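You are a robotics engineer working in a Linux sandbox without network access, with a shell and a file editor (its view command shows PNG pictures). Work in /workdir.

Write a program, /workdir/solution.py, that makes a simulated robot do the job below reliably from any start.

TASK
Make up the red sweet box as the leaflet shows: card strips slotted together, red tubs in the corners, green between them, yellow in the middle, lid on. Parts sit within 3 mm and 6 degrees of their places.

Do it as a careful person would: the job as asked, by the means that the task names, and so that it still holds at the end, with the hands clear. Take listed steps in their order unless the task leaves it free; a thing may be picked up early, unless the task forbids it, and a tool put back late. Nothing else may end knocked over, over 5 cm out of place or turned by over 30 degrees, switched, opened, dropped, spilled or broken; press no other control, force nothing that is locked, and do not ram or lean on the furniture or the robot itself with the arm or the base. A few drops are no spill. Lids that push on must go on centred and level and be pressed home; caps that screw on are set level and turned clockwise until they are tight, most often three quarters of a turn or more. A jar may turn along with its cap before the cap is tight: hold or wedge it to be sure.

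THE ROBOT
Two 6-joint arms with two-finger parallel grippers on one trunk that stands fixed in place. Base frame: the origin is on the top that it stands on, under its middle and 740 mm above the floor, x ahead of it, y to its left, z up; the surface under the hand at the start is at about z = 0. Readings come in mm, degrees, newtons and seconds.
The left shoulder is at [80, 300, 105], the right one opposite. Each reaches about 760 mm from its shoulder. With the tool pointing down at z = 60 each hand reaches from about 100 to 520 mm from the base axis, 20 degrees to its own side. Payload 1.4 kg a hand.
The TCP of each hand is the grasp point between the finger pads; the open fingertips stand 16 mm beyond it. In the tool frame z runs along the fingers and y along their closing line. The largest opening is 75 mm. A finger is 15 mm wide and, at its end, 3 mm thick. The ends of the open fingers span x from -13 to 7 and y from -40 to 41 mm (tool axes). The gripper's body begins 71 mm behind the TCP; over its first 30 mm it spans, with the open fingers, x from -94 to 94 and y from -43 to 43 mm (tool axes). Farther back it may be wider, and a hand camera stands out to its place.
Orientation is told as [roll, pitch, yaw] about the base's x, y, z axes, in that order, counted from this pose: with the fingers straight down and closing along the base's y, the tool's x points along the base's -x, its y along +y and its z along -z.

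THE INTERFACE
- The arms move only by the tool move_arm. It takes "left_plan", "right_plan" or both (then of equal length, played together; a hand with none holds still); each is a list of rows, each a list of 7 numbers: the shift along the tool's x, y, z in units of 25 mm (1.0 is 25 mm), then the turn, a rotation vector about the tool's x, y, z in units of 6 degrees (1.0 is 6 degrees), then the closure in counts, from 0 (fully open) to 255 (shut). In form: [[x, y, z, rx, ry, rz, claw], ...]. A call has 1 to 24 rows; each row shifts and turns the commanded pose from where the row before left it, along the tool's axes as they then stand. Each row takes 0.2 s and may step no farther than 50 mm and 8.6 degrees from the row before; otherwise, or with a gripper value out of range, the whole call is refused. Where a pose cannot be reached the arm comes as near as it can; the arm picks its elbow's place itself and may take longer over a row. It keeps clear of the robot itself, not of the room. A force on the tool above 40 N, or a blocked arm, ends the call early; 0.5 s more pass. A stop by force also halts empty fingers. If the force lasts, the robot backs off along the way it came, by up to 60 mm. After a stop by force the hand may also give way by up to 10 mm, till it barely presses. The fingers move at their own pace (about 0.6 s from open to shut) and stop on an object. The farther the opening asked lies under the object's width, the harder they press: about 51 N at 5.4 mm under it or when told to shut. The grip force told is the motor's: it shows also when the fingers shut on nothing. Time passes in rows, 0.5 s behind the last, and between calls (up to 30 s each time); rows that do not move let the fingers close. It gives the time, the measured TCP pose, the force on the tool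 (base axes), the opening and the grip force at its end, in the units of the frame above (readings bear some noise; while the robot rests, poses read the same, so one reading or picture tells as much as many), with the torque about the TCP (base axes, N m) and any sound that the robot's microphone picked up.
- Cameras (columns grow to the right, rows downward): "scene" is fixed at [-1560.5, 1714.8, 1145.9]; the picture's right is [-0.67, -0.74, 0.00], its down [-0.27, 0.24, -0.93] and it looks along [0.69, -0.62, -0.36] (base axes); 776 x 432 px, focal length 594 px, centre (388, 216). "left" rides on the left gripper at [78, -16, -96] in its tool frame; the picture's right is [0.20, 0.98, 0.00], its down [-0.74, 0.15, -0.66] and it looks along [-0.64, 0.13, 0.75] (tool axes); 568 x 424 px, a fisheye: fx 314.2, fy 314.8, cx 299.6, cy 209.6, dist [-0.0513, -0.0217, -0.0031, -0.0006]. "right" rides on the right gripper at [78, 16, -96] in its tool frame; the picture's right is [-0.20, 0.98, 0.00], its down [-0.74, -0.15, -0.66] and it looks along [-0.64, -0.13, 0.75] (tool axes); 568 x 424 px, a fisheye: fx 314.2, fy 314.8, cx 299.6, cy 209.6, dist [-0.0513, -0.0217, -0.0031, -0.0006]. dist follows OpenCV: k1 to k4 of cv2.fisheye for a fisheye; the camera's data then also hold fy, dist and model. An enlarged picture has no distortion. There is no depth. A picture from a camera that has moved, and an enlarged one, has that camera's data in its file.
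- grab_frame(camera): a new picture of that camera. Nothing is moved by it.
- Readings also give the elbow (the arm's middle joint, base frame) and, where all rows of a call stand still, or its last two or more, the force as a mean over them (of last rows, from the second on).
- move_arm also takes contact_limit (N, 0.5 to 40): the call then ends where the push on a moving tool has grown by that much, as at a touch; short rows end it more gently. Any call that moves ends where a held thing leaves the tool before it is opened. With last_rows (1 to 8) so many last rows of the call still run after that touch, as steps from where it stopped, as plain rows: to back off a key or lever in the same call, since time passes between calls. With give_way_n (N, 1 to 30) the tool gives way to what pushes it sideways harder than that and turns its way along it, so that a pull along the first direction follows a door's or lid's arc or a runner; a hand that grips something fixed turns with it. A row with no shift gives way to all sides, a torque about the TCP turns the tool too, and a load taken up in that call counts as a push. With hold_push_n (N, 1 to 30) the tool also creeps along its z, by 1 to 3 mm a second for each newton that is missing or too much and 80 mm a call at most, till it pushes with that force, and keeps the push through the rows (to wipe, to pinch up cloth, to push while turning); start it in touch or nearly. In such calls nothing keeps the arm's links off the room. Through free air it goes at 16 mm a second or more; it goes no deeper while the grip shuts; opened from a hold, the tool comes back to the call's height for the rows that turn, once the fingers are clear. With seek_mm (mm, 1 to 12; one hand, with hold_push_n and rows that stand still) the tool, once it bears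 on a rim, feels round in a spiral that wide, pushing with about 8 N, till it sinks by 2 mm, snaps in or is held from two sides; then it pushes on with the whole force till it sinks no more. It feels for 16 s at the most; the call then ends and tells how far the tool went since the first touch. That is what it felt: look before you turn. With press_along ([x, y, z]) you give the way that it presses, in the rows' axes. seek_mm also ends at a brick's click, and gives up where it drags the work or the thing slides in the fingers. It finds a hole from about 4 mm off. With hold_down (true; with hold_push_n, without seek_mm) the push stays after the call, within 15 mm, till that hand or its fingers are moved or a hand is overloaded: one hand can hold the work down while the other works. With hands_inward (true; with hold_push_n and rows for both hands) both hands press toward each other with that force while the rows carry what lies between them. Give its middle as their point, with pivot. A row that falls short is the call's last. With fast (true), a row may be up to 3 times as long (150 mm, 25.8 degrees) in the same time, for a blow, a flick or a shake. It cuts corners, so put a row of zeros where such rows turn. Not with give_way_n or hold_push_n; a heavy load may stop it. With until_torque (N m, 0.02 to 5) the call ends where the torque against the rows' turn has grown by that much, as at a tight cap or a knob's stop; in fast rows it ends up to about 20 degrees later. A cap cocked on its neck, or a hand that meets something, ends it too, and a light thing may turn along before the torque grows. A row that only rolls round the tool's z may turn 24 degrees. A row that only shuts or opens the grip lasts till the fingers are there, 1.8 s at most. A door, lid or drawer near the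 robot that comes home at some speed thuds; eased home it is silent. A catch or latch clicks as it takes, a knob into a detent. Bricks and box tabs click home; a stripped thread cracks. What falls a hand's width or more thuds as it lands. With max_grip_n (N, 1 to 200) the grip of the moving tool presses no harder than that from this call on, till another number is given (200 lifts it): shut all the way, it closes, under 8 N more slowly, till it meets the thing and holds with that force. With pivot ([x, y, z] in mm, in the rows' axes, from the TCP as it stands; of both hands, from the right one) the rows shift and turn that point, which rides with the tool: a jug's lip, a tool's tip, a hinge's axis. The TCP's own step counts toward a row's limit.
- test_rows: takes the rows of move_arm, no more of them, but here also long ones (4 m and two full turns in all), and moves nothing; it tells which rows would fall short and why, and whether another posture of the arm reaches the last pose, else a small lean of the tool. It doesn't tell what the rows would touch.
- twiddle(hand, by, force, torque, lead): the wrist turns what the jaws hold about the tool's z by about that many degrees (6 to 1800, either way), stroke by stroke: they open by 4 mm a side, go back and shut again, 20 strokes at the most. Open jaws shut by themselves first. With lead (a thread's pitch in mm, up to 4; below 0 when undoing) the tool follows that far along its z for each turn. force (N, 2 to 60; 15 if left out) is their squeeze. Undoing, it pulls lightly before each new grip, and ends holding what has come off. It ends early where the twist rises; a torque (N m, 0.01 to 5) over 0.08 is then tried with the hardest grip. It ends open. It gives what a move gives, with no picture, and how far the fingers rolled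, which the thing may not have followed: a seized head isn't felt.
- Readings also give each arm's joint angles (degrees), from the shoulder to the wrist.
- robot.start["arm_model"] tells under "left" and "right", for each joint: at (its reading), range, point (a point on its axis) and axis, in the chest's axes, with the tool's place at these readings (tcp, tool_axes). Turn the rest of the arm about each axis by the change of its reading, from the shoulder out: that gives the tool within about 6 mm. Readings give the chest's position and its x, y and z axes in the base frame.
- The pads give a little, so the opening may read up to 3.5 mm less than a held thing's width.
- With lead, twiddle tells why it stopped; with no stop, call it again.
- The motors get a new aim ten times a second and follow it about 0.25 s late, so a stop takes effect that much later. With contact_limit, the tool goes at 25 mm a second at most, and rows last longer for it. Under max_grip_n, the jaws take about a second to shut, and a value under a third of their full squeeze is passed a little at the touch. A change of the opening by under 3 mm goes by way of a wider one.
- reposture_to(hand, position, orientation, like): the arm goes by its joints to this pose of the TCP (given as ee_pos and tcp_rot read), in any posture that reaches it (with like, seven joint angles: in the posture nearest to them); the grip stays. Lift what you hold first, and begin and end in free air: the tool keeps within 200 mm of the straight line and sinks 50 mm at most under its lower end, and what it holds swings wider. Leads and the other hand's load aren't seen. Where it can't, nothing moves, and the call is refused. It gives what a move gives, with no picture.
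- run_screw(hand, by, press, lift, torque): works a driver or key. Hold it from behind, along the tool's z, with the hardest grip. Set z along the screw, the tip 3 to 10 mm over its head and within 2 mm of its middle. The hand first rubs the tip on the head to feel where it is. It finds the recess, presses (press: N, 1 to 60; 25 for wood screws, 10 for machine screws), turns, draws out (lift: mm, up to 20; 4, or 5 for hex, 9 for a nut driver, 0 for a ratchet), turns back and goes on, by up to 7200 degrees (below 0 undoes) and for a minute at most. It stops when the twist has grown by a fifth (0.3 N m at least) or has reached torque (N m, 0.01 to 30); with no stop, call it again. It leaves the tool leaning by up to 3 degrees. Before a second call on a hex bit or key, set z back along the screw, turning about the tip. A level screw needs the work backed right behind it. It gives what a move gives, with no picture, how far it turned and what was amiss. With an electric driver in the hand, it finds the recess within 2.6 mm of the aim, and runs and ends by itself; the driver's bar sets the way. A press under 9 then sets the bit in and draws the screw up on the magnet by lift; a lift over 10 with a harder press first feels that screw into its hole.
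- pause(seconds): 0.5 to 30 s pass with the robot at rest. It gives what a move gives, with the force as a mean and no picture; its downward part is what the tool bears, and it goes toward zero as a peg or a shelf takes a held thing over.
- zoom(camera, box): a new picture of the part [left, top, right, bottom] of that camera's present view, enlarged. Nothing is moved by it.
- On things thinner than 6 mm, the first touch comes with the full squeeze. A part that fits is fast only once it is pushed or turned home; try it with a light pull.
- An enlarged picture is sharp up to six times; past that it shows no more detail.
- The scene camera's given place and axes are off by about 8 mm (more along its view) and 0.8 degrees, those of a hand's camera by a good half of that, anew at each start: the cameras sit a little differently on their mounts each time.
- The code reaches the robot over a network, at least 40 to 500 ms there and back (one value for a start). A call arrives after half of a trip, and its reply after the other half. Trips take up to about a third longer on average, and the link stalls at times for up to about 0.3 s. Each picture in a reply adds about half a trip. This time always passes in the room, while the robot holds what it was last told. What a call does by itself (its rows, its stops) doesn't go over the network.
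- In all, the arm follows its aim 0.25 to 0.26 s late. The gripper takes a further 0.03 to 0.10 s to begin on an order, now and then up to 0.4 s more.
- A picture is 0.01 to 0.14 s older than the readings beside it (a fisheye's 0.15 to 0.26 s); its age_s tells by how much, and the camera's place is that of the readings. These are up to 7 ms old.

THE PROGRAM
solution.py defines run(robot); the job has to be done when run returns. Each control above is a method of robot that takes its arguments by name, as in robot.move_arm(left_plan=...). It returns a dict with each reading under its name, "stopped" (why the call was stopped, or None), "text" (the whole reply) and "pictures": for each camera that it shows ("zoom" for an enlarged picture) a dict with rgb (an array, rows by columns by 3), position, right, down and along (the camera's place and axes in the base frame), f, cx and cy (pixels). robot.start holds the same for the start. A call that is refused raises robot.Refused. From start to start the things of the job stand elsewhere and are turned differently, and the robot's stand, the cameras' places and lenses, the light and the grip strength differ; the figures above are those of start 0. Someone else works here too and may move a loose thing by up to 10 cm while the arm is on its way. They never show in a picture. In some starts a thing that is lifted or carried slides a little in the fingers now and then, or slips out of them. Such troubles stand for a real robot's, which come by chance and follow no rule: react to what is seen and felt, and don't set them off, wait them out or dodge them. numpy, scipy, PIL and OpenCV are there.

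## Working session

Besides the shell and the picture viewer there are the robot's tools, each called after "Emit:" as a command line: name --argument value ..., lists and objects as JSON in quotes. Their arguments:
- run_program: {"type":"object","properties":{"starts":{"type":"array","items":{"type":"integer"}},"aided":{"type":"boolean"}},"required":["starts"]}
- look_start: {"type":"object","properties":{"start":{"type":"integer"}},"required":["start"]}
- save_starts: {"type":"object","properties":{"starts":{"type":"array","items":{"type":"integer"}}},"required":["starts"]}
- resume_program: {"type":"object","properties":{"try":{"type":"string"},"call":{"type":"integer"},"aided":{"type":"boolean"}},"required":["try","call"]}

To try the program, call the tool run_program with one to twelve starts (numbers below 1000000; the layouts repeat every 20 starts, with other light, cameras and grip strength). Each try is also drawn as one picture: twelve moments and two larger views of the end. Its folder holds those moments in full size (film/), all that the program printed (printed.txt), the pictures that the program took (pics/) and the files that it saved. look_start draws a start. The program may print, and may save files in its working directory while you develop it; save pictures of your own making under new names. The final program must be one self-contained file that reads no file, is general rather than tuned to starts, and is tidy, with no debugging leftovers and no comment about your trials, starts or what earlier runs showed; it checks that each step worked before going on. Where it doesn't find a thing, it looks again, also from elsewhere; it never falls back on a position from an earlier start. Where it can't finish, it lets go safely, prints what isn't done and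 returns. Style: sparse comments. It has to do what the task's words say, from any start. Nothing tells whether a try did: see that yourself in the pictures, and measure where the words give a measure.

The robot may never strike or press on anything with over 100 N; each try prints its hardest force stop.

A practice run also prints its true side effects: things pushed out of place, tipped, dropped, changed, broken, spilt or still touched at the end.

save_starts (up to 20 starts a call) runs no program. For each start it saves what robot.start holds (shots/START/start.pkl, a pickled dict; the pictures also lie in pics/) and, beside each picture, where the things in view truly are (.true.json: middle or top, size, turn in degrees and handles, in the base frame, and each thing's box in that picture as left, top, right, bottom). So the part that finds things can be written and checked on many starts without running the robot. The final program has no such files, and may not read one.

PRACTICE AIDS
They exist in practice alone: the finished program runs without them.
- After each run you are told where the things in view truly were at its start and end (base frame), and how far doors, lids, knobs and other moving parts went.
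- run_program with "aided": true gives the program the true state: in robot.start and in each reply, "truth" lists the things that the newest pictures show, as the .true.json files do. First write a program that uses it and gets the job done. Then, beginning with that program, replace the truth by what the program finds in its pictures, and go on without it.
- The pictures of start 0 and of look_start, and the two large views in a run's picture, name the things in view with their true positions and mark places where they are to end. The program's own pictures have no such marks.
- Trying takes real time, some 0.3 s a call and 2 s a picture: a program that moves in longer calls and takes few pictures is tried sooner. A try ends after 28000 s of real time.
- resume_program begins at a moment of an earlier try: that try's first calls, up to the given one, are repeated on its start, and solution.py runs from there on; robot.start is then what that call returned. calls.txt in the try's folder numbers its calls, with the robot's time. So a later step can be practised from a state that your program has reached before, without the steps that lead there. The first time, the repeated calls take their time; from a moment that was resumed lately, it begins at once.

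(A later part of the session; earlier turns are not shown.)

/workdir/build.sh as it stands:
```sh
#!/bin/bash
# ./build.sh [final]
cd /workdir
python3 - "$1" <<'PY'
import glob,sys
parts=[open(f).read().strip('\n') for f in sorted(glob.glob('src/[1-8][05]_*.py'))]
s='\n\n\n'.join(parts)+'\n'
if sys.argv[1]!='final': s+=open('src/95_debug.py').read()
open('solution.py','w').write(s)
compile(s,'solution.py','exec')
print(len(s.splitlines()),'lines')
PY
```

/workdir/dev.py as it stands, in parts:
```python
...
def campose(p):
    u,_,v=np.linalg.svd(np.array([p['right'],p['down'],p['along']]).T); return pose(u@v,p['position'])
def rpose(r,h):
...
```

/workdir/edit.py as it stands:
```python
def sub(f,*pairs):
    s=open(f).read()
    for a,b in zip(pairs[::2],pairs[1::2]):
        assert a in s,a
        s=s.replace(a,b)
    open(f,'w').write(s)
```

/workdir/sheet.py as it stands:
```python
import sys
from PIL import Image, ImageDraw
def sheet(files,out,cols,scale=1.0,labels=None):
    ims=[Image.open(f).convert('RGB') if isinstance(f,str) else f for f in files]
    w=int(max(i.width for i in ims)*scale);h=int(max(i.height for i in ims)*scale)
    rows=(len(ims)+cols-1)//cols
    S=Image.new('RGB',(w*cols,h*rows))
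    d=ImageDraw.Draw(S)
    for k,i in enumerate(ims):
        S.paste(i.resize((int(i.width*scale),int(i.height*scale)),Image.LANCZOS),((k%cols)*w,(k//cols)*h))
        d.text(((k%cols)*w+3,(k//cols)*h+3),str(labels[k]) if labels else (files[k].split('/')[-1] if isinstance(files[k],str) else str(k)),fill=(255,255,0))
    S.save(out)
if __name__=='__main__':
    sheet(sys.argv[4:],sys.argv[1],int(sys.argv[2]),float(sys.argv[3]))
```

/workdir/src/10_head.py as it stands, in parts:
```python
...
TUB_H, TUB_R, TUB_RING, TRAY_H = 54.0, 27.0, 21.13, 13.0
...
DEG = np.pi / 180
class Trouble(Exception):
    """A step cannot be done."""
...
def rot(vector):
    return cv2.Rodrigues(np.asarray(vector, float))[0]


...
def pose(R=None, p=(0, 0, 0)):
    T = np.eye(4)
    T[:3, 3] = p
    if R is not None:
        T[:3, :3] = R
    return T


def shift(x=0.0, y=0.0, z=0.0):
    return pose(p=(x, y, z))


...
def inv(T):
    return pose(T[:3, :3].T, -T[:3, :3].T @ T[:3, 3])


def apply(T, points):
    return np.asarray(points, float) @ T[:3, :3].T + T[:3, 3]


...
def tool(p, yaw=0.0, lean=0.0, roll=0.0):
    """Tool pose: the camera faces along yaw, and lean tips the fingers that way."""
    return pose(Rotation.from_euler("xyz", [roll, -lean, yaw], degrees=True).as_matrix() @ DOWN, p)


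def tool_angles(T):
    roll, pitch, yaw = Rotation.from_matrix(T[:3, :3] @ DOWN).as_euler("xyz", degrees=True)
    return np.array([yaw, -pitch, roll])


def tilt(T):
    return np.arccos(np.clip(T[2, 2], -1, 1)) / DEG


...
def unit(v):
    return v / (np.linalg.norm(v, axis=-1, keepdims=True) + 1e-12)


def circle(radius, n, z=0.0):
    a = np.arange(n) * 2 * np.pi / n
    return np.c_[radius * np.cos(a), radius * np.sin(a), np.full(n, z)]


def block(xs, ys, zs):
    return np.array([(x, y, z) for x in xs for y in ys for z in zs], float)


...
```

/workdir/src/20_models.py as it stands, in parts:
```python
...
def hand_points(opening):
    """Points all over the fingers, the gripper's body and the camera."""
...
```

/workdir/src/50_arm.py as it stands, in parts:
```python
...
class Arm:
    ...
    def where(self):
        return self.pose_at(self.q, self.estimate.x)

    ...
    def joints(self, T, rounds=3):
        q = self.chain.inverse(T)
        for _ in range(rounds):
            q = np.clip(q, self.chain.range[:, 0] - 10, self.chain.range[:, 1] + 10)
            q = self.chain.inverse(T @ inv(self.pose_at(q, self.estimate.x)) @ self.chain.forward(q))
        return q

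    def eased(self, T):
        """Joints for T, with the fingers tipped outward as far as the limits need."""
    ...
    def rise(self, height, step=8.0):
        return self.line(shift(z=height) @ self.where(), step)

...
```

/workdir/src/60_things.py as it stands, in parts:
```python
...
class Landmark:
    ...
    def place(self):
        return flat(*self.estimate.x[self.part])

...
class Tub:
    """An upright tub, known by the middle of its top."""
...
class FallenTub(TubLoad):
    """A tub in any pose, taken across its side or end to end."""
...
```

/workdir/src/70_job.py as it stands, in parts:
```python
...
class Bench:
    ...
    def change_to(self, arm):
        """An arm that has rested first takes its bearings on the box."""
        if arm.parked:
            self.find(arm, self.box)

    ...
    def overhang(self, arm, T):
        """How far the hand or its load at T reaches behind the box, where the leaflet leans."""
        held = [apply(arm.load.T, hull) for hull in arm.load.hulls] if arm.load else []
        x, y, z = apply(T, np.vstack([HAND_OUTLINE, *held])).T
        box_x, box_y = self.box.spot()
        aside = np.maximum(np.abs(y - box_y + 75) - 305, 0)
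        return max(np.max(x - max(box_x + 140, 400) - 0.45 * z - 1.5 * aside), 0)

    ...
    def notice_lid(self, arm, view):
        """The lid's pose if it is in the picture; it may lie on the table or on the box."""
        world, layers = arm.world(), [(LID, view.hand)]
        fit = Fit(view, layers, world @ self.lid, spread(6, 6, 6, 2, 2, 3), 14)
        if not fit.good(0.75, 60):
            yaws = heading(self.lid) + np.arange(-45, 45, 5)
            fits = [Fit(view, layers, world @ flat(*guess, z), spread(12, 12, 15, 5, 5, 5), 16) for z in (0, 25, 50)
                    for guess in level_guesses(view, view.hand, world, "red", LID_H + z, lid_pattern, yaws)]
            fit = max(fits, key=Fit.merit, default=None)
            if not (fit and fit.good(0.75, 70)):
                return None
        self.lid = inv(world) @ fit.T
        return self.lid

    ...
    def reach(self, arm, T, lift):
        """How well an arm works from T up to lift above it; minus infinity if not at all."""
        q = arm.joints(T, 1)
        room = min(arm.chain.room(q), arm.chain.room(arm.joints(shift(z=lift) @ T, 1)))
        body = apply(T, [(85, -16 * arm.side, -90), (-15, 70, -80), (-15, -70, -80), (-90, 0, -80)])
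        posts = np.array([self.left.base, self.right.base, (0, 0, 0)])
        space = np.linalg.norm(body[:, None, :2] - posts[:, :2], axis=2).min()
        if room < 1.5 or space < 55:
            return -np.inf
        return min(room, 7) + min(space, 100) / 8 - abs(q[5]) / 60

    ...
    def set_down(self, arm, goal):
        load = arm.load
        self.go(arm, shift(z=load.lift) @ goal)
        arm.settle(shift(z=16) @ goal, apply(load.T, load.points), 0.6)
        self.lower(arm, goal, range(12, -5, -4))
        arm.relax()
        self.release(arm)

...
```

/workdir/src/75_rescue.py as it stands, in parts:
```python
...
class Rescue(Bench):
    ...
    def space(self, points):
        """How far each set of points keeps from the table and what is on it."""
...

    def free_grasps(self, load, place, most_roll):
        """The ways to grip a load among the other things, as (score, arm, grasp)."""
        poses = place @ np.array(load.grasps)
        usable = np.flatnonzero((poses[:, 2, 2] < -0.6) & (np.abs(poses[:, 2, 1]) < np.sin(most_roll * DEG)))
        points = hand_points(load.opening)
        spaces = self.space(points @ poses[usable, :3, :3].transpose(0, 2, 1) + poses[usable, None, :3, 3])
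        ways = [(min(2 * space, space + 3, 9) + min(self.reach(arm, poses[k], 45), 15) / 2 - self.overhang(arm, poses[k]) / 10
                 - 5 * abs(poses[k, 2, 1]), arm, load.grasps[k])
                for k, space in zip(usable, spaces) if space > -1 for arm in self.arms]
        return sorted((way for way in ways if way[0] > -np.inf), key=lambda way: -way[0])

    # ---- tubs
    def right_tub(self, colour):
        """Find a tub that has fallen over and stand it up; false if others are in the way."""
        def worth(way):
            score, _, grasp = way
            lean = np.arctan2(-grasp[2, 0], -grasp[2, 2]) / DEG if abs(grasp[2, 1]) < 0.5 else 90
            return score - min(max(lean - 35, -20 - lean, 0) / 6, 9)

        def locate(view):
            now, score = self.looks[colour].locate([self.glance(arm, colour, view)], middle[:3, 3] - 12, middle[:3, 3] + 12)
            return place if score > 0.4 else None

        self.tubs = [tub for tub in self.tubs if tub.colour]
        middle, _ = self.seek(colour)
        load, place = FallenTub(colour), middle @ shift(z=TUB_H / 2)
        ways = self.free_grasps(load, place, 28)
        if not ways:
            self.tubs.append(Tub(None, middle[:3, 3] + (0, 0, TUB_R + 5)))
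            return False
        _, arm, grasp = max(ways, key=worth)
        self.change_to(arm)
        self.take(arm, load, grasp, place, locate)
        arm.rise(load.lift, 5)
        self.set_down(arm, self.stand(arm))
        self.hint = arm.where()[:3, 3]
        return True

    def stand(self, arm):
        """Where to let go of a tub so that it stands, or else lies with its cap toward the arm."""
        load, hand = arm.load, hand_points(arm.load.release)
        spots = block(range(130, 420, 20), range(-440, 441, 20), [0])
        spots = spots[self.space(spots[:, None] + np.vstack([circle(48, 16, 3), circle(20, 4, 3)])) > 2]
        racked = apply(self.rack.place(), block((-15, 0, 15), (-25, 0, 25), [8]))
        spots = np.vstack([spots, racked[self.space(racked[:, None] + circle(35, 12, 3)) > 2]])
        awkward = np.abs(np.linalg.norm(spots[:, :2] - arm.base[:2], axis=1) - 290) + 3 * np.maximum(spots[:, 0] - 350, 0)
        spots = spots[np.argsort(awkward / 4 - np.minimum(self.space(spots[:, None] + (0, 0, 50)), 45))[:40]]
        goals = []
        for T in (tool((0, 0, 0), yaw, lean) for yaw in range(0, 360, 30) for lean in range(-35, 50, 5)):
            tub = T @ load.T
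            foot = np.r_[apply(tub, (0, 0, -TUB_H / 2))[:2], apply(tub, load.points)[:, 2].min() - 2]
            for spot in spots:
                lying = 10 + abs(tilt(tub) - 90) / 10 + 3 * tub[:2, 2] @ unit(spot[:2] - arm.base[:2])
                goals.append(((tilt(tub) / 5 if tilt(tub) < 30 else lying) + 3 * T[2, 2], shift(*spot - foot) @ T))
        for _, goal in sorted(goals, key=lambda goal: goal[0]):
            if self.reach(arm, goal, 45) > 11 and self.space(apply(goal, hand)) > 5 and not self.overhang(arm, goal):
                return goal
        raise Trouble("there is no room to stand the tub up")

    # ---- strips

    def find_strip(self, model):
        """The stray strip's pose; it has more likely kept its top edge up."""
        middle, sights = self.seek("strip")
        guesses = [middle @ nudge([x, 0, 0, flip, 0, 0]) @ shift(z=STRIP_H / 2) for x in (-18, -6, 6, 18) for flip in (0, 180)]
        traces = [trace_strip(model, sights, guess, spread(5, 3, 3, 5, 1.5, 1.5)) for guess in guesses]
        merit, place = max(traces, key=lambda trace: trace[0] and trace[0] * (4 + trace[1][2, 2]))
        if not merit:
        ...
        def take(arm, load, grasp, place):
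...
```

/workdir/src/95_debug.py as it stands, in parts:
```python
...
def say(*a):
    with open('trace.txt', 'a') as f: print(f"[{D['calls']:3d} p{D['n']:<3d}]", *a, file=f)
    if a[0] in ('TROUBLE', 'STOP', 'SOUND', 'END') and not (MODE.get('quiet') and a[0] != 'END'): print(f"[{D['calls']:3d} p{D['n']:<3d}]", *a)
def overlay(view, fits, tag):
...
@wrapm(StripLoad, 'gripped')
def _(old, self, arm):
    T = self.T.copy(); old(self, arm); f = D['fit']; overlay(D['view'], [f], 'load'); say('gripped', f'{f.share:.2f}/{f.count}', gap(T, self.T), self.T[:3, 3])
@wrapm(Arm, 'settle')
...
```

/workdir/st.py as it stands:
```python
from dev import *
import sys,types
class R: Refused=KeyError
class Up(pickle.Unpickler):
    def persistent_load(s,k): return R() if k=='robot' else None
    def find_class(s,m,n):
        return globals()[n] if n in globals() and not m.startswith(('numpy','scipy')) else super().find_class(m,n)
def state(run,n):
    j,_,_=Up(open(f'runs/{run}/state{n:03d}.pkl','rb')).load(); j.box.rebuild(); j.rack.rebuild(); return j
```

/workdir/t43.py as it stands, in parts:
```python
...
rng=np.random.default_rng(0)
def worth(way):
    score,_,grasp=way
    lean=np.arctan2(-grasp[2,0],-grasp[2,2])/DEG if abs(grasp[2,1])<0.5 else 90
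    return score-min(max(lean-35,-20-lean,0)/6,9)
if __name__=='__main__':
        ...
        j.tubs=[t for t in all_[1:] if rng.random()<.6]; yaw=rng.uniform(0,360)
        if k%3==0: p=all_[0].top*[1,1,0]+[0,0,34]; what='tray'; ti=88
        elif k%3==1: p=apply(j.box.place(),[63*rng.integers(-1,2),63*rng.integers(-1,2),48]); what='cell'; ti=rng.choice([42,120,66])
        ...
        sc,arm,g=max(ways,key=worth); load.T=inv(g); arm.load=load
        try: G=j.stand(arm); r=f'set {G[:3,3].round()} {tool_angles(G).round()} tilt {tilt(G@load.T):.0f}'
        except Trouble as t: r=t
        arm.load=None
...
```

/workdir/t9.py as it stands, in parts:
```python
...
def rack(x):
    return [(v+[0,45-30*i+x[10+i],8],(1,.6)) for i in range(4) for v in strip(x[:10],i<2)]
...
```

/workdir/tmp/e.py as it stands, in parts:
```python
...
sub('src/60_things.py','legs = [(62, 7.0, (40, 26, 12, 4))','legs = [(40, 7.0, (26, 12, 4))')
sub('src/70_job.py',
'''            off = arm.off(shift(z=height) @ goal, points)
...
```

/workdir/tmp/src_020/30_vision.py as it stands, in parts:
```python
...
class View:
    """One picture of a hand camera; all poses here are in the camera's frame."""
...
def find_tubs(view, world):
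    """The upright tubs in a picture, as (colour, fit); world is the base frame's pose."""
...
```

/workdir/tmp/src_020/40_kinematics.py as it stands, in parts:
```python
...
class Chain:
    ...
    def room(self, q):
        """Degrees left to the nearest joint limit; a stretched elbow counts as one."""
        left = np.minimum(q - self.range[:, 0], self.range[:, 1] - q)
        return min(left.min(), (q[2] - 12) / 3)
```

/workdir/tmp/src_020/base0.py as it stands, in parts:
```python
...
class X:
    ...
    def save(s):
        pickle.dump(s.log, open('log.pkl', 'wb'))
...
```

```bash
cd /workdir; grep -v "settle\|push\|out of reach\| tubs \|sight\|load \|grip " runs/025_start6/trace.txt | awk -F'[][ ]+' '$2>=200 && $2<1130' | cut -c1-170 | head -90
```

```text
[200 p49 ] CHECK (0, 0) [-0.4 -0.3 -0.1] True
[200 p49 ] TAKE green tub left at [391.8 313.   56.5] tool [-0. 20. -0.]
[238 p57 ] CHECK (1, 0) [ 0.8 -0.2 -0.1] True
[238 p57 ] TAKE green tub left at [303.2 232.3  56.2] tool [-0. 20. -0.]
[247 p59 ] STOP EMULATED: the held thing left the tool []
[247 p59 ] TROUBLE the green tub has slipped from the fingers
[250 p60 ] TAKE green tub left at [306.3 234.8  58.8] tool [-0. 20. -0.]
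[291 p67 ] CHECK (0, -1) [-0.5 -0.3 -0. ] True
[291 p67 ] TAKE green tub left at [227.1 320.5  59.7] tool [33. 10.  0.]
[317 p74 ] CHECK (-1, 0) [-0.2 -0.6  0.2] True
[317 p74 ] TAKE green tub left at [394.  226.5  56.7] tool [33. 10.  0.]
[353 p81 ] CHECK (0, 1) [ 0.  -0.2 -0. ] True
[359 p82 ] TAKE red tub right at [302.9 147.3  57.1] tool [57. 20.  0.]
[392 p91 ] CHECK (-1, 1) [ 0.2 -0.1  0.3] True
[398 p92 ] TAKE red tub left at [225.5 151.3  61.1] tool [-45.  20.   0.]
[441 p100] CHECK (-1, -1) [ 0.3 -0.3  0. ] True
[441 p100] TAKE red tub left at [385.  159.5  61. ] tool [-33.  20.   0.]
[451 p102] STOP EMULATED: the held thing left the tool []
[451 p102] TROUBLE the red tub has slipped from the fingers
[524 p125] LOCATE 1 [401.9  87.9  35. ] tilt 28 cap -91 score 4.51
[534 p128] LOCATE 3 [402.6  85.8  33.2] tilt 27 cap -96 score 4.53
[534 p128] FOUND red [402.6  85.8  33.2] tilt 27 truth [([403.0, 84.0, 35.0], -13.0, 30)]
[534 p128] GRASPS FallenTub 160 16.3
[534 p128] TAKE red tub left at [401.3  73.5  57.2] tool [-92.7  -3.3   1.8]
[538 p129] LOCATE 1 [400.6  86.7  33.1] tilt 29 cap -88 score 5.79
[541 p130] LOCATE 1 [400.2  86.8  35.5] tilt 28 cap -84 score 4.09
[545 p131] LOCATE 1 [401.2  84.6  31.9] tilt 30 cap -91 score 4.01
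[547 p131] STAND [307.  440.   54.7] [ 0. 25.  0.] tilt 1
[567 p132] TAKE red tub left at [308.1 438.   52.3] tool [33. 20. -0.]
[598 p139] CHECK (1, -1) [ 1.4 -0.6 -0.2] True
[598 p139] TAKE red tub left at [221.8 241.   63.5] tool [-0. -0.  0.]
[608 p141] STOP EMULATED: the held thing left the tool []
[608 p141] TROUBLE the red tub has slipped from the fingers
[681 p164] LOCATE 1 [308.5 204.9  54. ] tilt 140 cap 75 score 2.00
[691 p167] LOCATE 3 [321.6 200.2  29.9] tilt 175 cap -11 score 2.91
[691 p167] FOUND red [321.6 200.2  29.9] tilt 175 truth [([322.0, 199.0, 35.0], 19.0, 180)]
[691 p167] GRASPS FallenTub 165 16.5
[691 p167] TAKE red tub left at [323.8 199.7   3. ] tool [-14.1   4.9   0.2]
[695 p168] LOCATE 1 [320.4 199.1  29.9] tilt 176 cap -54 score 2.53
[698 p169] LOCATE 1 [318.9 210.5  22.5] tilt 129 cap 34 score 2.53
[700 p170] LOCATE 1 [315.7 199.3  27. ] tilt 175 cap 167 score 2.64
[702 p170] STAND [130.  384.4  46.1] [ 90. -35.  -0.] tilt 145
[793 p193] LOCATE 1 [153.5 563.4  64.8] tilt 145 cap -100 score 0.06
[796 p194] LOCATE 1 [247.7 596.4  43.9] tilt 88 cap 66 score 0.10
[799 p195] LOCATE 1 [160.1 361.4  72.6] tilt 122 cap -89 score 1.82
[809 p198] LOCATE 3 [134.4 318.6  24. ] tilt 175 cap 110 score 1.34
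[809 p198] FOUND red [134.4 318.6  24. ] tilt 175 truth [([138.0, 319.0, 27.0], 123.0, 180)]
[809 p198] GRASPS FallenTub 57 15.8
[809 p198] TAKE red tub left at [133.6 321.   -2.9] tool [ 36.1 -22.6   5.6]
[813 p199] LOCATE 1 [125.  321.   28.8] tilt 157 cap 134 score 2.96
[818 p200] LOCATE 1 [137.5 320.5  24.6] tilt 158 cap 36 score 2.78
[825 p201] LOCATE 1 [132.2 318.8  20.7] tilt 178 cap 94 score 2.83
[832 p202] LOCATE 1 [132.5 315.2  23.2] tilt 175 cap -70 score 2.52
[840 p202] STAND [337.6 426.8  45.7] [120.  45.   0.] tilt 111
[840 p202] TROUBLE the left arm does not reach [338. 427. 132.]
[919 p225] LOCATE 1 [336.4 315.1  64. ] tilt 56 cap 169 score 0.17
[922 p226] LOCATE 1 [139.1 252.1  36.3] tilt 14 cap 52 score 0.64
[925 p227] LOCATE 1 [144.4 375.4  80. ] tilt 142 cap -91 score 1.52
[935 p230] LOCATE 3 [119.9 317.2  24. ] tilt 177 cap -179 score 0.78
[935 p230] FOUND red [119.9 317.2  24. ] tilt 177 truth [([123.0, 320.0, 27.0], 125.0, 180)]
[935 p230] GRASPS FallenTub 61 16.3
[935 p230] TAKE red tub left at [118.3 317.1  -3. ] tool [ 61.2 -13.7   2.9]
[936 p230] TROUBLE the left arm was stopped on its way
[1010 p253] LOCATE 1 [193.9 542.2  72. ] tilt 49 cap 97 score 0.19
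[1013 p254] LOCATE 1 [238.6 591.2  46.3] tilt 100 cap -86 score 0.11
[1016 p255] LOCATE 1 [145.9 360.1  65.8] tilt 130 cap -101 score 1.43
[1026 p258] LOCATE 3 [120.3 318.   24. ] tilt 176 cap 126 score 0.91
[1026 p258] FOUND red [120.3 318.   24. ] tilt 176 truth [([123.0, 320.0, 27.0], 125.0, 180)]
[1026 p258] GRASPS FallenTub 56 16.3
[1026 p258] TAKE red tub left at [119.2 319.4  -2.9] tool [ 93.  -32.9   2.5]
[1026 p258] TROUBLE the left arm does not reach [122. 318. 105.]
[1101 p281] LOCATE 1 [133.  564.5  65.4] tilt 33 cap 77 score 0.05
[1104 p282] LOCATE 1 [249.7 592.   47.8] tilt 150 cap -89 score 0.09
[1107 p283] LOCATE 1 [147.3 362.8  65.8] tilt 135 cap -98 score 1.35
[1117 p286] LOCATE 3 [118.8 318.3  24. ] tilt 174 cap 134 score 0.87
[1117 p286] FOUND red [118.8 318.3  24. ] tilt 174 truth [([123.0, 320.0, 27.0], 125.0, 180)]
[1117 p286] GRASPS FallenTub 61 16.2
[1117 p286] TAKE red tub left at [117.  320.2  -2.9] tool [105.3 -43.1   4. ]
[1117 p286] TROUBLE the left arm does not reach [122. 319. 105.]
```

```bash
cd /workdir && ls runs/025_start6/*.pkl | tail -5 | tr '\n' ' '; cat > t49.py <<'E'
from st import *
j=state('025_start6',598); arm=j.left
print(arm.chain.range.T)
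for z in (45,90,110,132):
    T=tool((337.6,426.8,z),120,45); print(z,arm.joints(T),arm.chain.room(arm.joints(T)))
T=tool((337.6,426.8,132),120,45); across = unit(np.cross(T[:3, 3] - arm.base, [0, 0, 1]))
for lean in (5,10,20,30): print(lean,arm.joints(pose(rot(across * lean * DEG) @ T[:3, :3], T[:3, 3])))
E
python3 t49.py; python3 - <<'E'
from PIL import Image
a=[Image.open(f'/workdir/shots/{s}/pics/000_scene.png').convert('RGB').crop((130,60,650,360)) for s in (6,14)]
im=Image.new('RGB',(1040,300)); im.paste(a[0],(0,0)); im.paste(a[1],(520,0)); im.save('/workdir/tmp/a.jpg',quality=92)
E
```

```text
runs/025_start6/state392.pkl runs/025_start6/state441.pkl runs/025_start6/state564.pkl runs/025_start6/state598.pkl runs/025_start6/state719.pkl [[-148.  -88.    2.  -88.    2. -118.]
 [ 173.  118.  175.   88.  178.  118.]]
45 [ -8.94  21.83 102.2   76.34 130.74 115.98] 2.0165828888563624
90 [ -8.93  19.26  95.14  86.   130.73 116.  ] 1.998876699797961
110 [ -8.92  18.63  91.4   90.39 130.73 116.01] -2.38526168034403
132 [ -8.92  18.31  86.8   95.3  130.73 116.02] -7.298613627916978
5 [ -8.28  14.47  91.37  90.64 131.83 117.39]
10 [ -7.59  10.7   95.91  85.96 133.05 118.77]
20 [ -6.07   3.45 104.9   76.53 135.82 121.52]
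30 [ -4.36  -3.36 113.8   66.86 139.09 124.15]
```

View /workdir/tmp/a.jpg

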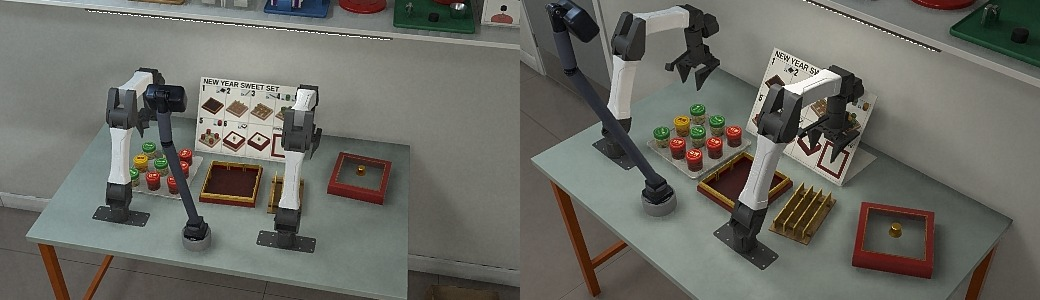

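```bash
cd /workdir && cat > t50.py <<'E'
from dev import *
for s,pts in ((6,[(27,238),(108,125),(410,145),(408,297)]),(14,[(531-520,160),(1013-520,220),(700-520,75)])):
    p=pickle.load(open(f'shots/{s}/start.pkl','rb'))['pictures']['scene']; C=campose(p)
    for u,v in pts:
        d=C[:3,:3]@[(u+130-p['cx'])/p['f'],(v+60-p['cy'])/p['f'],1]; print(s,C[:3,3]-d*C[2,3]/d[2])
ims=[]
for s in (0,1,2,3,4,5,7,8,9,10,11,12):
    p=pickle.load(open(f'shots/{s}/start.pkl','rb'))['pictures']['scene']; C=inv(campose(p))
    x,y=np.meshgrid(np.arange(800,-300,-10.),np.arange(800,-1000,-10.),indexing='ij'); P=apply(C,np.dstack([x,y,0*x]))
    uv=(P[...,:2]/P[...,2:]*p['f']+[p['cx'],p['cy']]).astype(np.float32); im=cv2.remap(np.array(p['rgb']).astype(np.uint8),uv,None,cv2.INTER_LINEAR)
    im[::4,36]=(255,0,255); im[38,::4]=(255,0,255); ims.append(im)
Image.fromarray(np.vstack([np.hstack(ims[i:i+4]) for i in (0,4,8)])).resize((1080,495)).save('tmp/a.jpg',quality=92)
E
python3 t50.py
```

```text
6 [-117.  582.    0.]
6 [562.58 572.46   0.  ]
6 [ 687.23 -705.3     0.  ]
6 [-101.9  -707.36    0.  ]
14 [-169.71  425.75    0.  ]
14 [ 633.76 -842.73    0.  ]
14 [531.3  393.46   0.  ]
```

View /workdir/tmp/a.jpg

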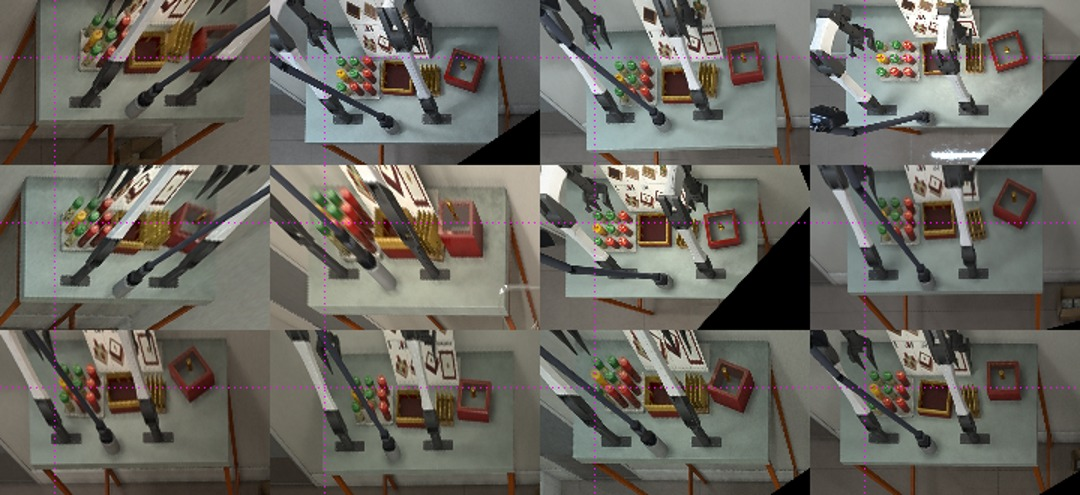

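```bash
cd /workdir && python3 - <<'E'
from edit import sub
s=open('src/75_rescue.py').read()
a=s.index('    def stand(self, arm):'); b=s.index('    # ---- strips')
s=s[:a]+'''    def clearings(self, arm):
        """Free spots for a tub on the table, the rack and the tray, the handiest first."""
        tray = np.mean(self.stands, axis=0)
        groups = ((block(range(130, 420, 20), np.arange(-440, tray[1] + 100, 20), [0]), 3),
                  (apply(self.rack.place(), block((-10, 0, 10), (-25, 0, 25), [8])), 3),
                  (np.array([(*(tray + s * (top - tray))[:2], 8) for top in self.stands for s in (0.4, 0.8)]), 9))
        spots = np.vstack([group[self.space(group[:, None] + np.vstack([circle(44, 16, z), circle(20, 4, z)])) > 2]
                           for group, z in groups])
        radii = np.linalg.norm(spots[:, :2] - arm.base[:2], axis=1)
        awkward = np.abs(radii - 290) / 4 + np.maximum(spots[:, 0] - 350, 0) - np.minimum(self.space(spots[:, None] + (0, 0, 50)), 45)
        return [spots[k] for k in np.argsort(awkward) if radii[k] > 165][:40]

    def stand(self, arm):
        """Where to let go of a tub so that it stands, or else lies with its cap toward the arm."""
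        load, hand, spots, goals = arm.load, hand_points(arm.load.release), self.clearings(arm), []
        for T in (tool((0, 0, 0), yaw, lean) for yaw in range(0, 360, 30) for lean in range(-35, 50, 5)):
            tub = T @ load.T
            foot = np.r_[apply(tub, (0, 0, -TUB_H / 2))[:2], apply(tub, load.points)[:, 2].min() - 2]
            for rank, spot in enumerate(spots):
                lying = 10 + abs(tilt(tub) - 90) / 10 + max(tilt(tub) - 110, 0) / 3
                lying += 3 * tub[:2, 2] @ unit(spot[:2] - arm.base[:2])
                goals.append(((tilt(tub) / 5 if tilt(tub) < 30 else lying) + 3 * T[2, 2] + rank / 30, shift(*spot - foot) @ T))
        for _, goal in sorted(goals, key=lambda goal: goal[0]):
            if (self.reach(arm, goal, 45) > 11 and self.space(apply(goal, hand)) > 5
                    and not self.overhang(arm, goal) and self.passable(arm, goal)):
                return goal
        raise Trouble("there is no room to stand the tub up")

'''+s[b:]
open('src/75_rescue.py','w').write(s)
sub('src/75_rescue.py',
'''    def free_grasps(self''','''    def passable(self, arm, T):
        """Whether the arm can travel with a load above T."""
        try:
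            arm.eased(shift(z=max(135 - T[2, 3], 0)) @ T)
        except Trouble:
            return False
        return True

    def free_grasps(self''',
'''        return sorted((way for way in ways if way[0] > -np.inf), key=lambda way: -way[0])
''','''        return sorted((way for way in ways if way[0] > -np.inf and self.passable(way[1], place @ way[2])), key=lambda way: -way[0])
''',
'''            return score - min(max(lean - 35, -20 - lean, 0) / 6, 9)
''','''            beyond = max(lean - 35, -20 - lean, 0)
            return score - min(beyond / 6, 9) - max(beyond - 85, 0) / 5
''')
sub('src/70_job.py','''        if room < 1.5 or space < 55:''','''        if room < 1.5 or space < 55 or np.linalg.norm(T[:2, 3] - arm.base[:2]) < 95:''')
sub('t43.py','''    return score-min(max(lean-35,-20-lean,0)/6,9)''','''    b=max(lean-35,-20-lean,0); return score-min(b/6,9)-max(b-85,0)/5''',
"what='tray'; ti=88","what='tray'; ti=rng.choice([88,180])")
E
python3 t43.py
```

```text
018_start13 9
tray [188.  46.  34.] cap -164 180 left space 6.7 [-164.  -48.    0.] set [340. 200.  40.] [-120.   35.    0.] tilt 97 3.4s
cell [ 317. -150.   48.] cap 108 120 right space 0.0 [108.  -0.   0.] set [ 293. -349.   44.] [90. 30. -0.] tilt 90 1.1s
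table [163.  38.  26.] cap -113 88 left space 4.6 [-113.  -16.    0.] set [274. 132.  67.] [30. 45.  0.] tilt 27 0.6s
tray [188.  46.  34.] cap 129 180 left space 6.7 [-159.  -48.   -0.] set [272. 165.  38.] [-120.   40.    0.] tilt 92 3.7s
cell [ 254. -154.   48.] cap -60 66 right space 6.2 [-60. -42.   0.] set [ 288. -370.   63.] [ 0. 25.  0.] tilt 1 1.1s
table [150. -60.  26.] cap 19 88 left space 9.6 [19. -4.  0.] there is no room to stand the tub up 7.4s
tray [188.  46.  34.] cap -134 180 left space 11.8 [-158.  -48.    0.] there is no room to stand the tub up 9.5s
cell [ 317. -150.   48.] cap -87 120 right space -0.9 [-87. -48.   0.] set [ 287. -373.   51.] [30. 45.  0.] tilt 27 0.5s
table [178. -97.  26.] cap -26 88 right space -0.8 [-19. -27.  14.] set [ 291. -371.   65.] [30. 45.  0.] tilt 15 0.4s
018_start8 9
tray [448. 103.  34.] cap 84 180 left space 6.1 [ 72. -36.   0.] set [186.  17.  40.] [30. 40.  0.] tilt 104 3.3s
cell [441. -14.  48.] cap 10 66 right space 5.4 [10. 18.  0.] set [199. -56.  37.] [-60.  -5.   0.] tilt 89 0.9s
table [178.  12.  26.] cap 155 88 right space 11.3 [155. -40.   0.] set [191. -40.  48.] [30. 45.  0.] tilt 3 2.0s
tray [448. 103.  34.] cap -69 88 right space 5.1 [-65. -16.  12.] set [192. -39.  59.] [30. 45.  0.] tilt 27 0.8s
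cell [378. -16.  48.] cap -55 42 right space 6.3 [-55. -42.  -0.] set [190. -40.  47.] [ 0. -0.  0.] tilt 0 1.4s
table [163. -45.  26.] cap 28 88 left space 9.9 [ 28. -28.   0.] set [131.  20.  58.] [-150.   45.    0.] tilt 15 1.9s
tray [448. 103.  34.] cap -8 180 left space 11.7 [-116.  -24.    0.] set [289. 259.  50.] [-90.  45.   0.] tilt 111 2.9s
cell [ 446. -140.   48.] cap 66 66 right space 6.6 [66.  6. -0.] set [192. -39.  59.] [30. 45.  0.] tilt 27 0.6s
table [166. -67.  26.] cap -119 88 right space 9.6 [61. 40.  0.] set [194. -42.  51.] [150. -35.   0.] tilt 13 1.5s
018_start11 9
tray [366. 153.  34.] cap -7 88 left space 10.8 [-7. -4.  0.] set [159.  56.  37.] [60. -5.  0.] tilt 89 1.0s
cell [318.  17.  48.] cap -152 120 left space 0.0 [-152.   -0.    0.] set [134.  20.  36.] [180.  30.   0.] tilt 90 1.4s
table [150.  75.  26.] cap 32 88 left space 8.1 [ 32. -28.   0.] set [129.  20.  58.] [-30.  45.   0.] tilt 15 1.8s
tray [366. 153.  34.] cap -132 180 right space 4.0 [168. -48.   0.] set [ 344. -250.   46.] [-90.  35.   0.] tilt 97 3.3s
cell [ 320. -109.   48.] cap -152 42 right space 10.7 [28. 30.  0.] set [130. -19.  56.] [120. -10.   0.] tilt 2 1.1s
table [163.  83.  26.] cap -143 88 left space 10.7 [-143.  -40.    0.] set [130.  20.  30.] [-90.  45.   0.] tilt 3 1.7s
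tray [366. 153.  34.] cap -44 180 left space 6.5 [ 88. -36.  -0.] set [362. 308.  47.] [-90.  45.   0.] tilt 99 3.2s
cell [256. -47.  48.] cap -165 42 left space 6.5 [-165.  -42.    0.] set [130.  20.  47.] [-150.   -0.    0.] tilt 0 1.6s
table [151.  96.  26.] cap -56 88 left space 9.3 [-56. -16.   0.] set [130.  20.  37.] [-30.  45.   0.] tilt 27 1.5s
```

```bash
cd /workdir && python3 - <<'E'
from edit import sub
sub('src/75_rescue.py',
'''        ways = self.free_grasps(load, place, 28)
        if not ways:
            self.tubs.append(Tub(None, middle[:3, 3] + (0, 0, TUB_R + 5)))
            return False
        _, arm, grasp = max(ways, key=worth)
        self.change_to(arm)
        self.take(arm, load, grasp, place, locate)
        arm.rise(load.lift, 5)
        self.set_down(arm, self.stand(arm))
        self.hint = arm.where()[:3, 3]
        return True
''','''        grasps = {}
        for _, arm, grasp in sorted(self.free_grasps(load, place, 28), key=worth, reverse=True):
            grasps.setdefault(arm, grasp)
        for arm, grasp in grasps.items():
            goal = self.stand(arm, grasp)
            if goal is not None:
                self.change_to(arm)
                self.take(arm, load, grasp, place, locate)
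                arm.rise(load.lift, 5)
                self.set_down(arm, goal @ inv(load.T @ grasp))
                self.hint = arm.where()[:3, 3]
                return True
        self.tubs.append(Tub(None, middle[:3, 3] + (0, 0, TUB_R + 5)))
        return False
''',
'''    def stand(self, arm):''','''    def stand(self, arm, grasp):''',
'''load, hand, spots, goals = arm.load, hand_points(arm.load.release), self.clearings(arm), []''',
'''hand, spots, goals = hand_points(FallenTub.release), self.clearings(arm), []''',
'''            tub = T @ load.T
            foot = np.r_[apply(tub, (0, 0, -TUB_H / 2))[:2], apply(tub, load.points)[:, 2].min() - 2]''',
'''            tub = T @ inv(grasp)
            foot = np.r_[apply(tub, (0, 0, -TUB_H / 2))[:2], apply(tub, FallenTub.points)[:, 2].min() - 2]''',
'''        raise Trouble("there is no room to stand the tub up")''','''        return None''',
'circle(44, 16, z)','circle(38, 16, z)')
sub('src/95_debug.py','''def _(old, self, arm):
    G = old(self, arm); say('STAND', G[:3, 3], tool_angles(G), 'tilt %.0f' % tilt(G @ arm.load.T)); return G''',
'''def _(old, self, arm, grasp):
    G = old(self, arm, grasp); say('STAND', *(['none'] if G is None else [G[:3, 3], tool_angles(G), 'tilt %.0f' % tilt(G @ inv(grasp))])); return G''',
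"""    if a[0] in ('TROUBLE', 'STOP', 'SOUND', 'END') and not""","""    if a[0] in ('TROUBLE', 'SOUND', 'END') and 'slipped' not in str(a[1]) and not""")
sub('t43.py','''        try: G=j.stand(arm); r=f'set {G[:3,3].round()} {tool_angles(G).round()} tilt {tilt(G@load.T):.0f}'
        except Trouble as t: r=t''','''        G=j.stand(arm,g); r=G is not None and f'set {G[:3,3].round()} {tool_angles(G).round()} tilt {tilt(G@load.T):.0f}' ''')
E
python3 t43.py | head -10; echo '{"tub":0.8,"lid":1,"rest":true,"seed":3,"rows":[6,30]}' > mode.json; ./build.sh
```

```text
018_start13 9
tray [188.  46.  34.] cap -164 180 left space 6.7 [-164.  -48.    0.] set [340. 200.  40.] [-120.   35.    0.] tilt 97 3.4s
cell [ 317. -150.   48.] cap 108 120 right space 0.0 [108.  -0.   0.] set [ 293. -349.   44.] [90. 30. -0.] tilt 90 1.2s
table [163.  38.  26.] cap -113 88 left space 4.6 [-113.  -16.    0.] set [341. 202.  67.] [60. 45.  0.] tilt 27 0.6s
tray [188.  46.  34.] cap 129 180 left space 6.7 [-159.  -48.   -0.] set [340. 200.  40.] [-120.   35.    0.] tilt 97 3.4s
cell [ 254. -154.   48.] cap -60 66 right space 6.2 [-60. -42.   0.] set [ 288. -370.   63.] [ 0. 25.  0.] tilt 1 1.0s
table [150. -60.  26.] cap 19 88 left space 9.6 [19. -4.  0.] set [186. 130.  45.] [180.  -5.   0.] tilt 89 0.9s
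tray [188.  46.  34.] cap -134 180 left space 11.8 [-158.  -48.    0.] set [202. 194.  49.] [60. 30.  0.] tilt 102 3.7s
cell [ 317. -150.   48.] cap -87 120 right space -0.9 [-87. -48.   0.] set [ 287. -373.   51.] [30. 45.  0.] tilt 27 0.5s
table [178. -97.  26.] cap -26 88 right space -0.8 [-19. -27.  14.] set [ 291. -371.   65.] [30. 45.  0.] tilt 15 0.4s
2195 lines
```

```bash
cd /workdir && ./build.sh final; grep -n "open(\|import" solution.py
```

```text
2013 lines
2:from collections import Counter, namedtuple
3:from contextlib import suppress
5:import cv2
6:import numpy as np
7:from scipy.linalg import block_diag
8:from scipy.ndimage import gaussian_filter, map_coordinates
9:from scipy.spatial import ConvexHull, distance
10:from scipy.spatial.transform import Rotation
```

Emit:
run_program --starts '[20,21]'

```text
start 20: the program ran to its end; ended at 892 s after 503 calls; force stops 0; side effects: none; picture: runs/026_start20/film.png
truly, at the start (base frame, mm): 
truly, at the end (base frame, mm): red sweet box middle [334.0, -40.0, 20.0], turned -90.0 degrees; slotted card strip middle [334.0, -9.0, 23.0], turned 0.0 degrees; slotted card strip middle [334.0, -72.0, 23.0], turned 0.0 degrees; slotted card strip middle [366.0, -41.0, 23.0], turned 90.0 degrees; slotted card strip middle [303.0, -41.0, 23.0], turned 90.0 degrees; pistachio tub middle [398.0, -41.0, 33.0], turned -162.0 degrees; red date tub middle [279.0, 221.0, 35.0], turned -102.0 degrees; red date tub middle [398.0, -104.0, 33.0], turned 16.0 degrees; kumquat tub middle [334.0, -40.0, 33.0], turned -133.0 degrees; pistachio tub middle [335.0, 23.0, 33.0], turned -135.0 degrees; red date tub middle [271.0, 21.0, 33.0], turned -171.0 degrees; pistachio tub middle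 [334.0, -104.0, 33.0], turned 98.0 degrees; pistachio tub middle [271.0, -40.0, 33.0], turned -120.0 degrees; red date tub middle [271.0, -103.0, 33.0], turned 168.0 degrees; sweet box lid middle [343.0, -454.0, 36.0], turned -88.0 degrees; white tub tray middle [377.0, 220.0, 7.0], turned -91.0 degrees
Not done: 1 tubs, 1 lid not in place, because no arm can bring a tub to an empty cell.

start 21: the program ran to its end; ended at 935 s after 582 calls; force stops 0; side effects: none; picture: runs/026_start21/film.png
truly, at the start (base frame, mm): 
truly, at the end (base frame, mm): red sweet box middle [322.0, -53.0, 20.0], turned -94.0 degrees; slotted card strip middle [324.0, -21.0, 23.0], turned -4.0 degrees; slotted card strip middle [319.0, -84.0, 23.0], turned -4.0 degrees; slotted card strip middle [353.0, -55.0, 23.0], turned 86.0 degrees; slotted card strip middle [290.0, -51.0, 23.0], turned 86.0 degrees; pistachio tub middle [327.0, 10.0, 33.0], turned 153.0 degrees; red date tub middle [264.0, 14.0, 33.0], turned -160.0 degrees; red date tub middle [381.0, -121.0, 33.0], turned -175.0 degrees; kumquat tub middle [323.0, -52.0, 33.0], turned -122.0 degrees; pistachio tub middle [259.0, -48.0, 33.0], turned -79.0 degrees; red date tub middle [254.0, -112.0, 33.0], turned 176.0 degrees; pistachio tub middle [317.0, -115.0, 33.0], turned -142.0 degrees; pistachio tub middle [384.0, -58.0, 33.0], turned -134.0 degrees; red date tub middle [389.0, 5.0, 33.0], turned -103.0 degrees; sweet box lid middle [321.0, -52.0, 58.0], turned -4.0 degrees; strip rack middle [309.0, -262.0, 10.0], turned -88.0 degrees
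The box is made up.
```

```bash
cd /workdir; ls runs/026_start20/pics | wc -l; ls runs/026_start20/pics | tail -60 | grep png | tr '\n' ' '; tail -130 runs/026_start20/calls.txt | cut -c1-140 | awk 'NR%1==0' | grep -v "pause" | tail -70
```

```text
220
406_left.png 412_left.png 416_left.png 418_left.png 421_left.png 428_right.png 432_right.png 435_right.png 442_right.png 447_right.png 457_right.png 459_right.png 462_right.png 468_left.png 472_left.png 476_left.png 478_left.png 483_left.png 491_left.png 498_left.png 508_left.png 510_left.png 513_left.png 518_left.png 521_left.png 524_left.png 530_left.png 537_left.png 548_left.png 554_left.png 430 772.0 s move_arm
432 773.7 s grab_frame
433 776.0 s move_arm
434 777.2 s move_arm
435 778.5 s move_arm
436 779.8 s move_arm
437 781.1 s move_arm
438 782.3 s move_arm
439 782.7 s grab_frame
440 784.3 s move_arm
441 785.6 s move_arm
442 786.9 s move_arm
443 788.2 s move_arm
444 789.4 s move_arm
445 790.7 s move_arm
446 791.1 s grab_frame
447 792.7 s move_arm
448 794.0 s move_arm
449 795.3 s move_arm
450 796.5 s move_arm
451 797.8 s move_arm
452 799.1 s move_arm
453 801.2 s move_arm
454 803.5 s move_arm
455 805.1 s move_arm
456 805.5 s grab_frame
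457 807.2 s move_arm
458 807.5 s grab_frame
459 809.6 s move_arm
460 811.9 s move_arm
461 812.3 s grab_frame
462 818.7 s move_arm
464 821.8 s move_arm
465 822.1 s grab_frame
466 824.5 s move_arm
467 826.8 s move_arm
468 827.2 s grab_frame
469 829.0 s move_arm
470 830.3 s move_arm
471 830.7 s grab_frame
472 833.4 s move_arm
473 837.3 s move_arm
474 843.2 s move_arm
475 844.3 s move_arm
477 846.0 s grab_frame
478 848.2 s move_arm
479 849.5 s move_arm
480 850.8 s move_arm
481 852.0 s move_arm
482 853.3 s move_arm
483 854.6 s move_arm
484 854.9 s grab_frame
485 856.5 s move_arm
486 857.8 s move_arm
487 859.1 s move_arm
488 860.3 s move_arm
489 861.6 s move_arm
490 862.9 s move_arm
491 865.0 s move_arm
492 867.0 s move_arm
493 868.7 s move_arm
494 869.1 s grab_frame
495 870.7 s move_arm
496 872.0 s move_arm
497 873.2 s move_arm
498 874.9 s move_arm
499 877.2 s move_arm
500 877.6 s grab_frame
501 886.5 s move_arm
502 890.6 s move_arm
```

View /workdir/runs/026_start20/film.png

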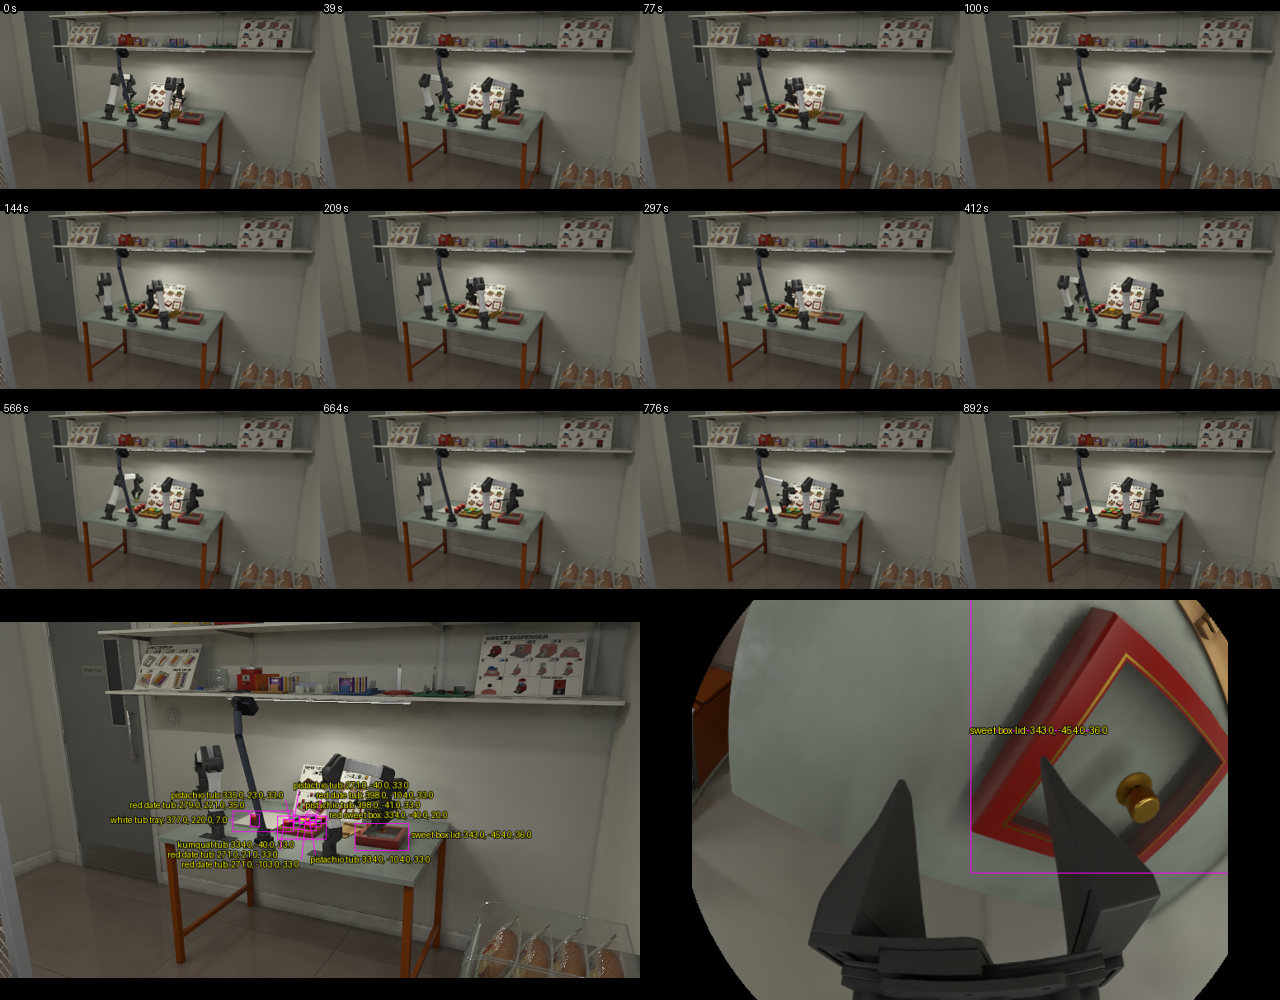

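```bash
cd /workdir && cat runs/026_start20/pics/554_left.json | head -c 600; echo; cat > t51.py <<'E'
from dev import *
import json,sys
for f in sorted(glob.glob('runs/026_start20/pics/*.png')):
    if 'zoom' in f or 'scene' in f: continue
    n=int(f.split('/')[-1][:3])
    if n<170: continue
    p=json.load(open(f[:-4]+'.json')); p['rgb']=np.array(Image.open(f).convert('RGB'))
    v=View(p); v.hand=v.lens; w=inv(campose(p))
    r=[(c,(inv(w)@ft.T)[:3,3],ft) for c,ft in find_tubs(v,w)]
    odd=[x for x in r if x[2].share<.8 or x[2].count<30]
    if odd: print(f[-12:-4],'cam',np.round(p['position']),' '.join(f"{c[0]}{t.round().astype(int).tolist()}{ft.share:.2f}/{ft.count}".replace(' ','') for c,t,ft in odd))
E
timeout 500 python3 t51.py
```

```text
{"position": [328.6, -14.9, 162.1], "right": [0.8484, -0.5246, -0.0704], "down": [-0.1815, -0.4133, 0.8923], "along": [-0.4973, -0.7443, -0.4459], "f": 314.2, "cx": 299.6, "cy": 209.6, "fy": 314.8, "dist": [-0.0513, -0.0217, -0.0031, -0.0006], "model": "fisheye", "age_s": 0.224}
77_right cam [222. -22. 220.] r[474,125,66]0.69/44
93_right cam [ 346. -125.  178.] r[300,134,71]0.80/51
11_right cam [223. -23. 220.] r[474,126,66]0.69/44
221_left cam [285. 293. 184.] r[475,131,62]0.70/45 g[471,217,61]0.62/40
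225_left cam [286. 288. 142.] r[474,130,61]0.69/44 g[485,296,56]0.73/47
229_left cam [283. 285. 139.] r[474,130,61]0.67/43 g[485,296,57]0.72/46
234_left cam [262.  25. 197.] r[362,121,53]1.00/25
264_left cam [186. 289. 169.] r[391,133,65]0.75/48
273_left cam [306.  20. 186.] r[448,117,56]1.00/25
303_left cam [371. 283. 125.] r[475,128,61]0.75/33
311_left cam [371. 284. 123.] r[476,127,61]0.78/31
318_left cam [367. 283. 121.] r[477,126,60]0.75/30
349_left cam [367. 205. 184.] g[385,212,55]1.00/25
352_left cam [366. 200. 142.] r[383,131,60]1.00/25
369_left cam [177.  -6. 181.] r[360,122,54]0.72/33
375_left cam [178.  -7. 147.] r[350,117,57]0.77/23 g[335,-115,57]0.66/42
382_left cam [177.  -6. 144.] r[349,116,57]0.76/22
392_left cam [179.  -6. 175.] r[355,118,59]0.73/32 y[333,-51,56]0.70/45
412_left cam [264.  91. 179.] g[395,-54,57]0.66/42
416_left cam [263.  90. 145.] g[396,-53,56]0.80/51
418_left cam [262.  90. 141.] g[396,-53,56]0.77/49
28_right cam [ 239. -106.  219.] y[335,-40,64]0.80/51
468_left cam [244.  38. 218.] g[391,-51,55]0.69/44
472_left cam [292. 166. 199.] r[409,-116,59]0.70/45 r[459,128,55]0.70/45 g[345,-118,59]0.66/42 y[341,-52,58]0.77/49
476_left cam [296. 163. 156.] r[409,-116,59]0.61/39 y[342,-52,58]0.69/44
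478_left cam [296. 164. 154.] g[405,-51,57]0.69/44 y[341,-51,58]0.69/44
491_left cam [293.  97. 191.] g[325,-107,58]0.69/44
498_left cam [292.  98. 191.] g[324,-107,57]0.69/44
513_left cam [293.  98. 186.] g[261,-45,56]0.73/47
518_left cam [362. 176. 167.] r[409,-125,64]0.61/39 g[345,-137,60]0.85/22
521_left cam [358. 177. 125.] g[410,-71,57]0.69/44
524_left cam [357. 177. 122.] g[410,-70,57]0.70/45
548_left cam [329. -14. 123.] r[382,-104,59]1.00/28
```

```bash
cd /workdir && echo '{}' > mode.json; ./build.sh
```

```text
2195 lines
```

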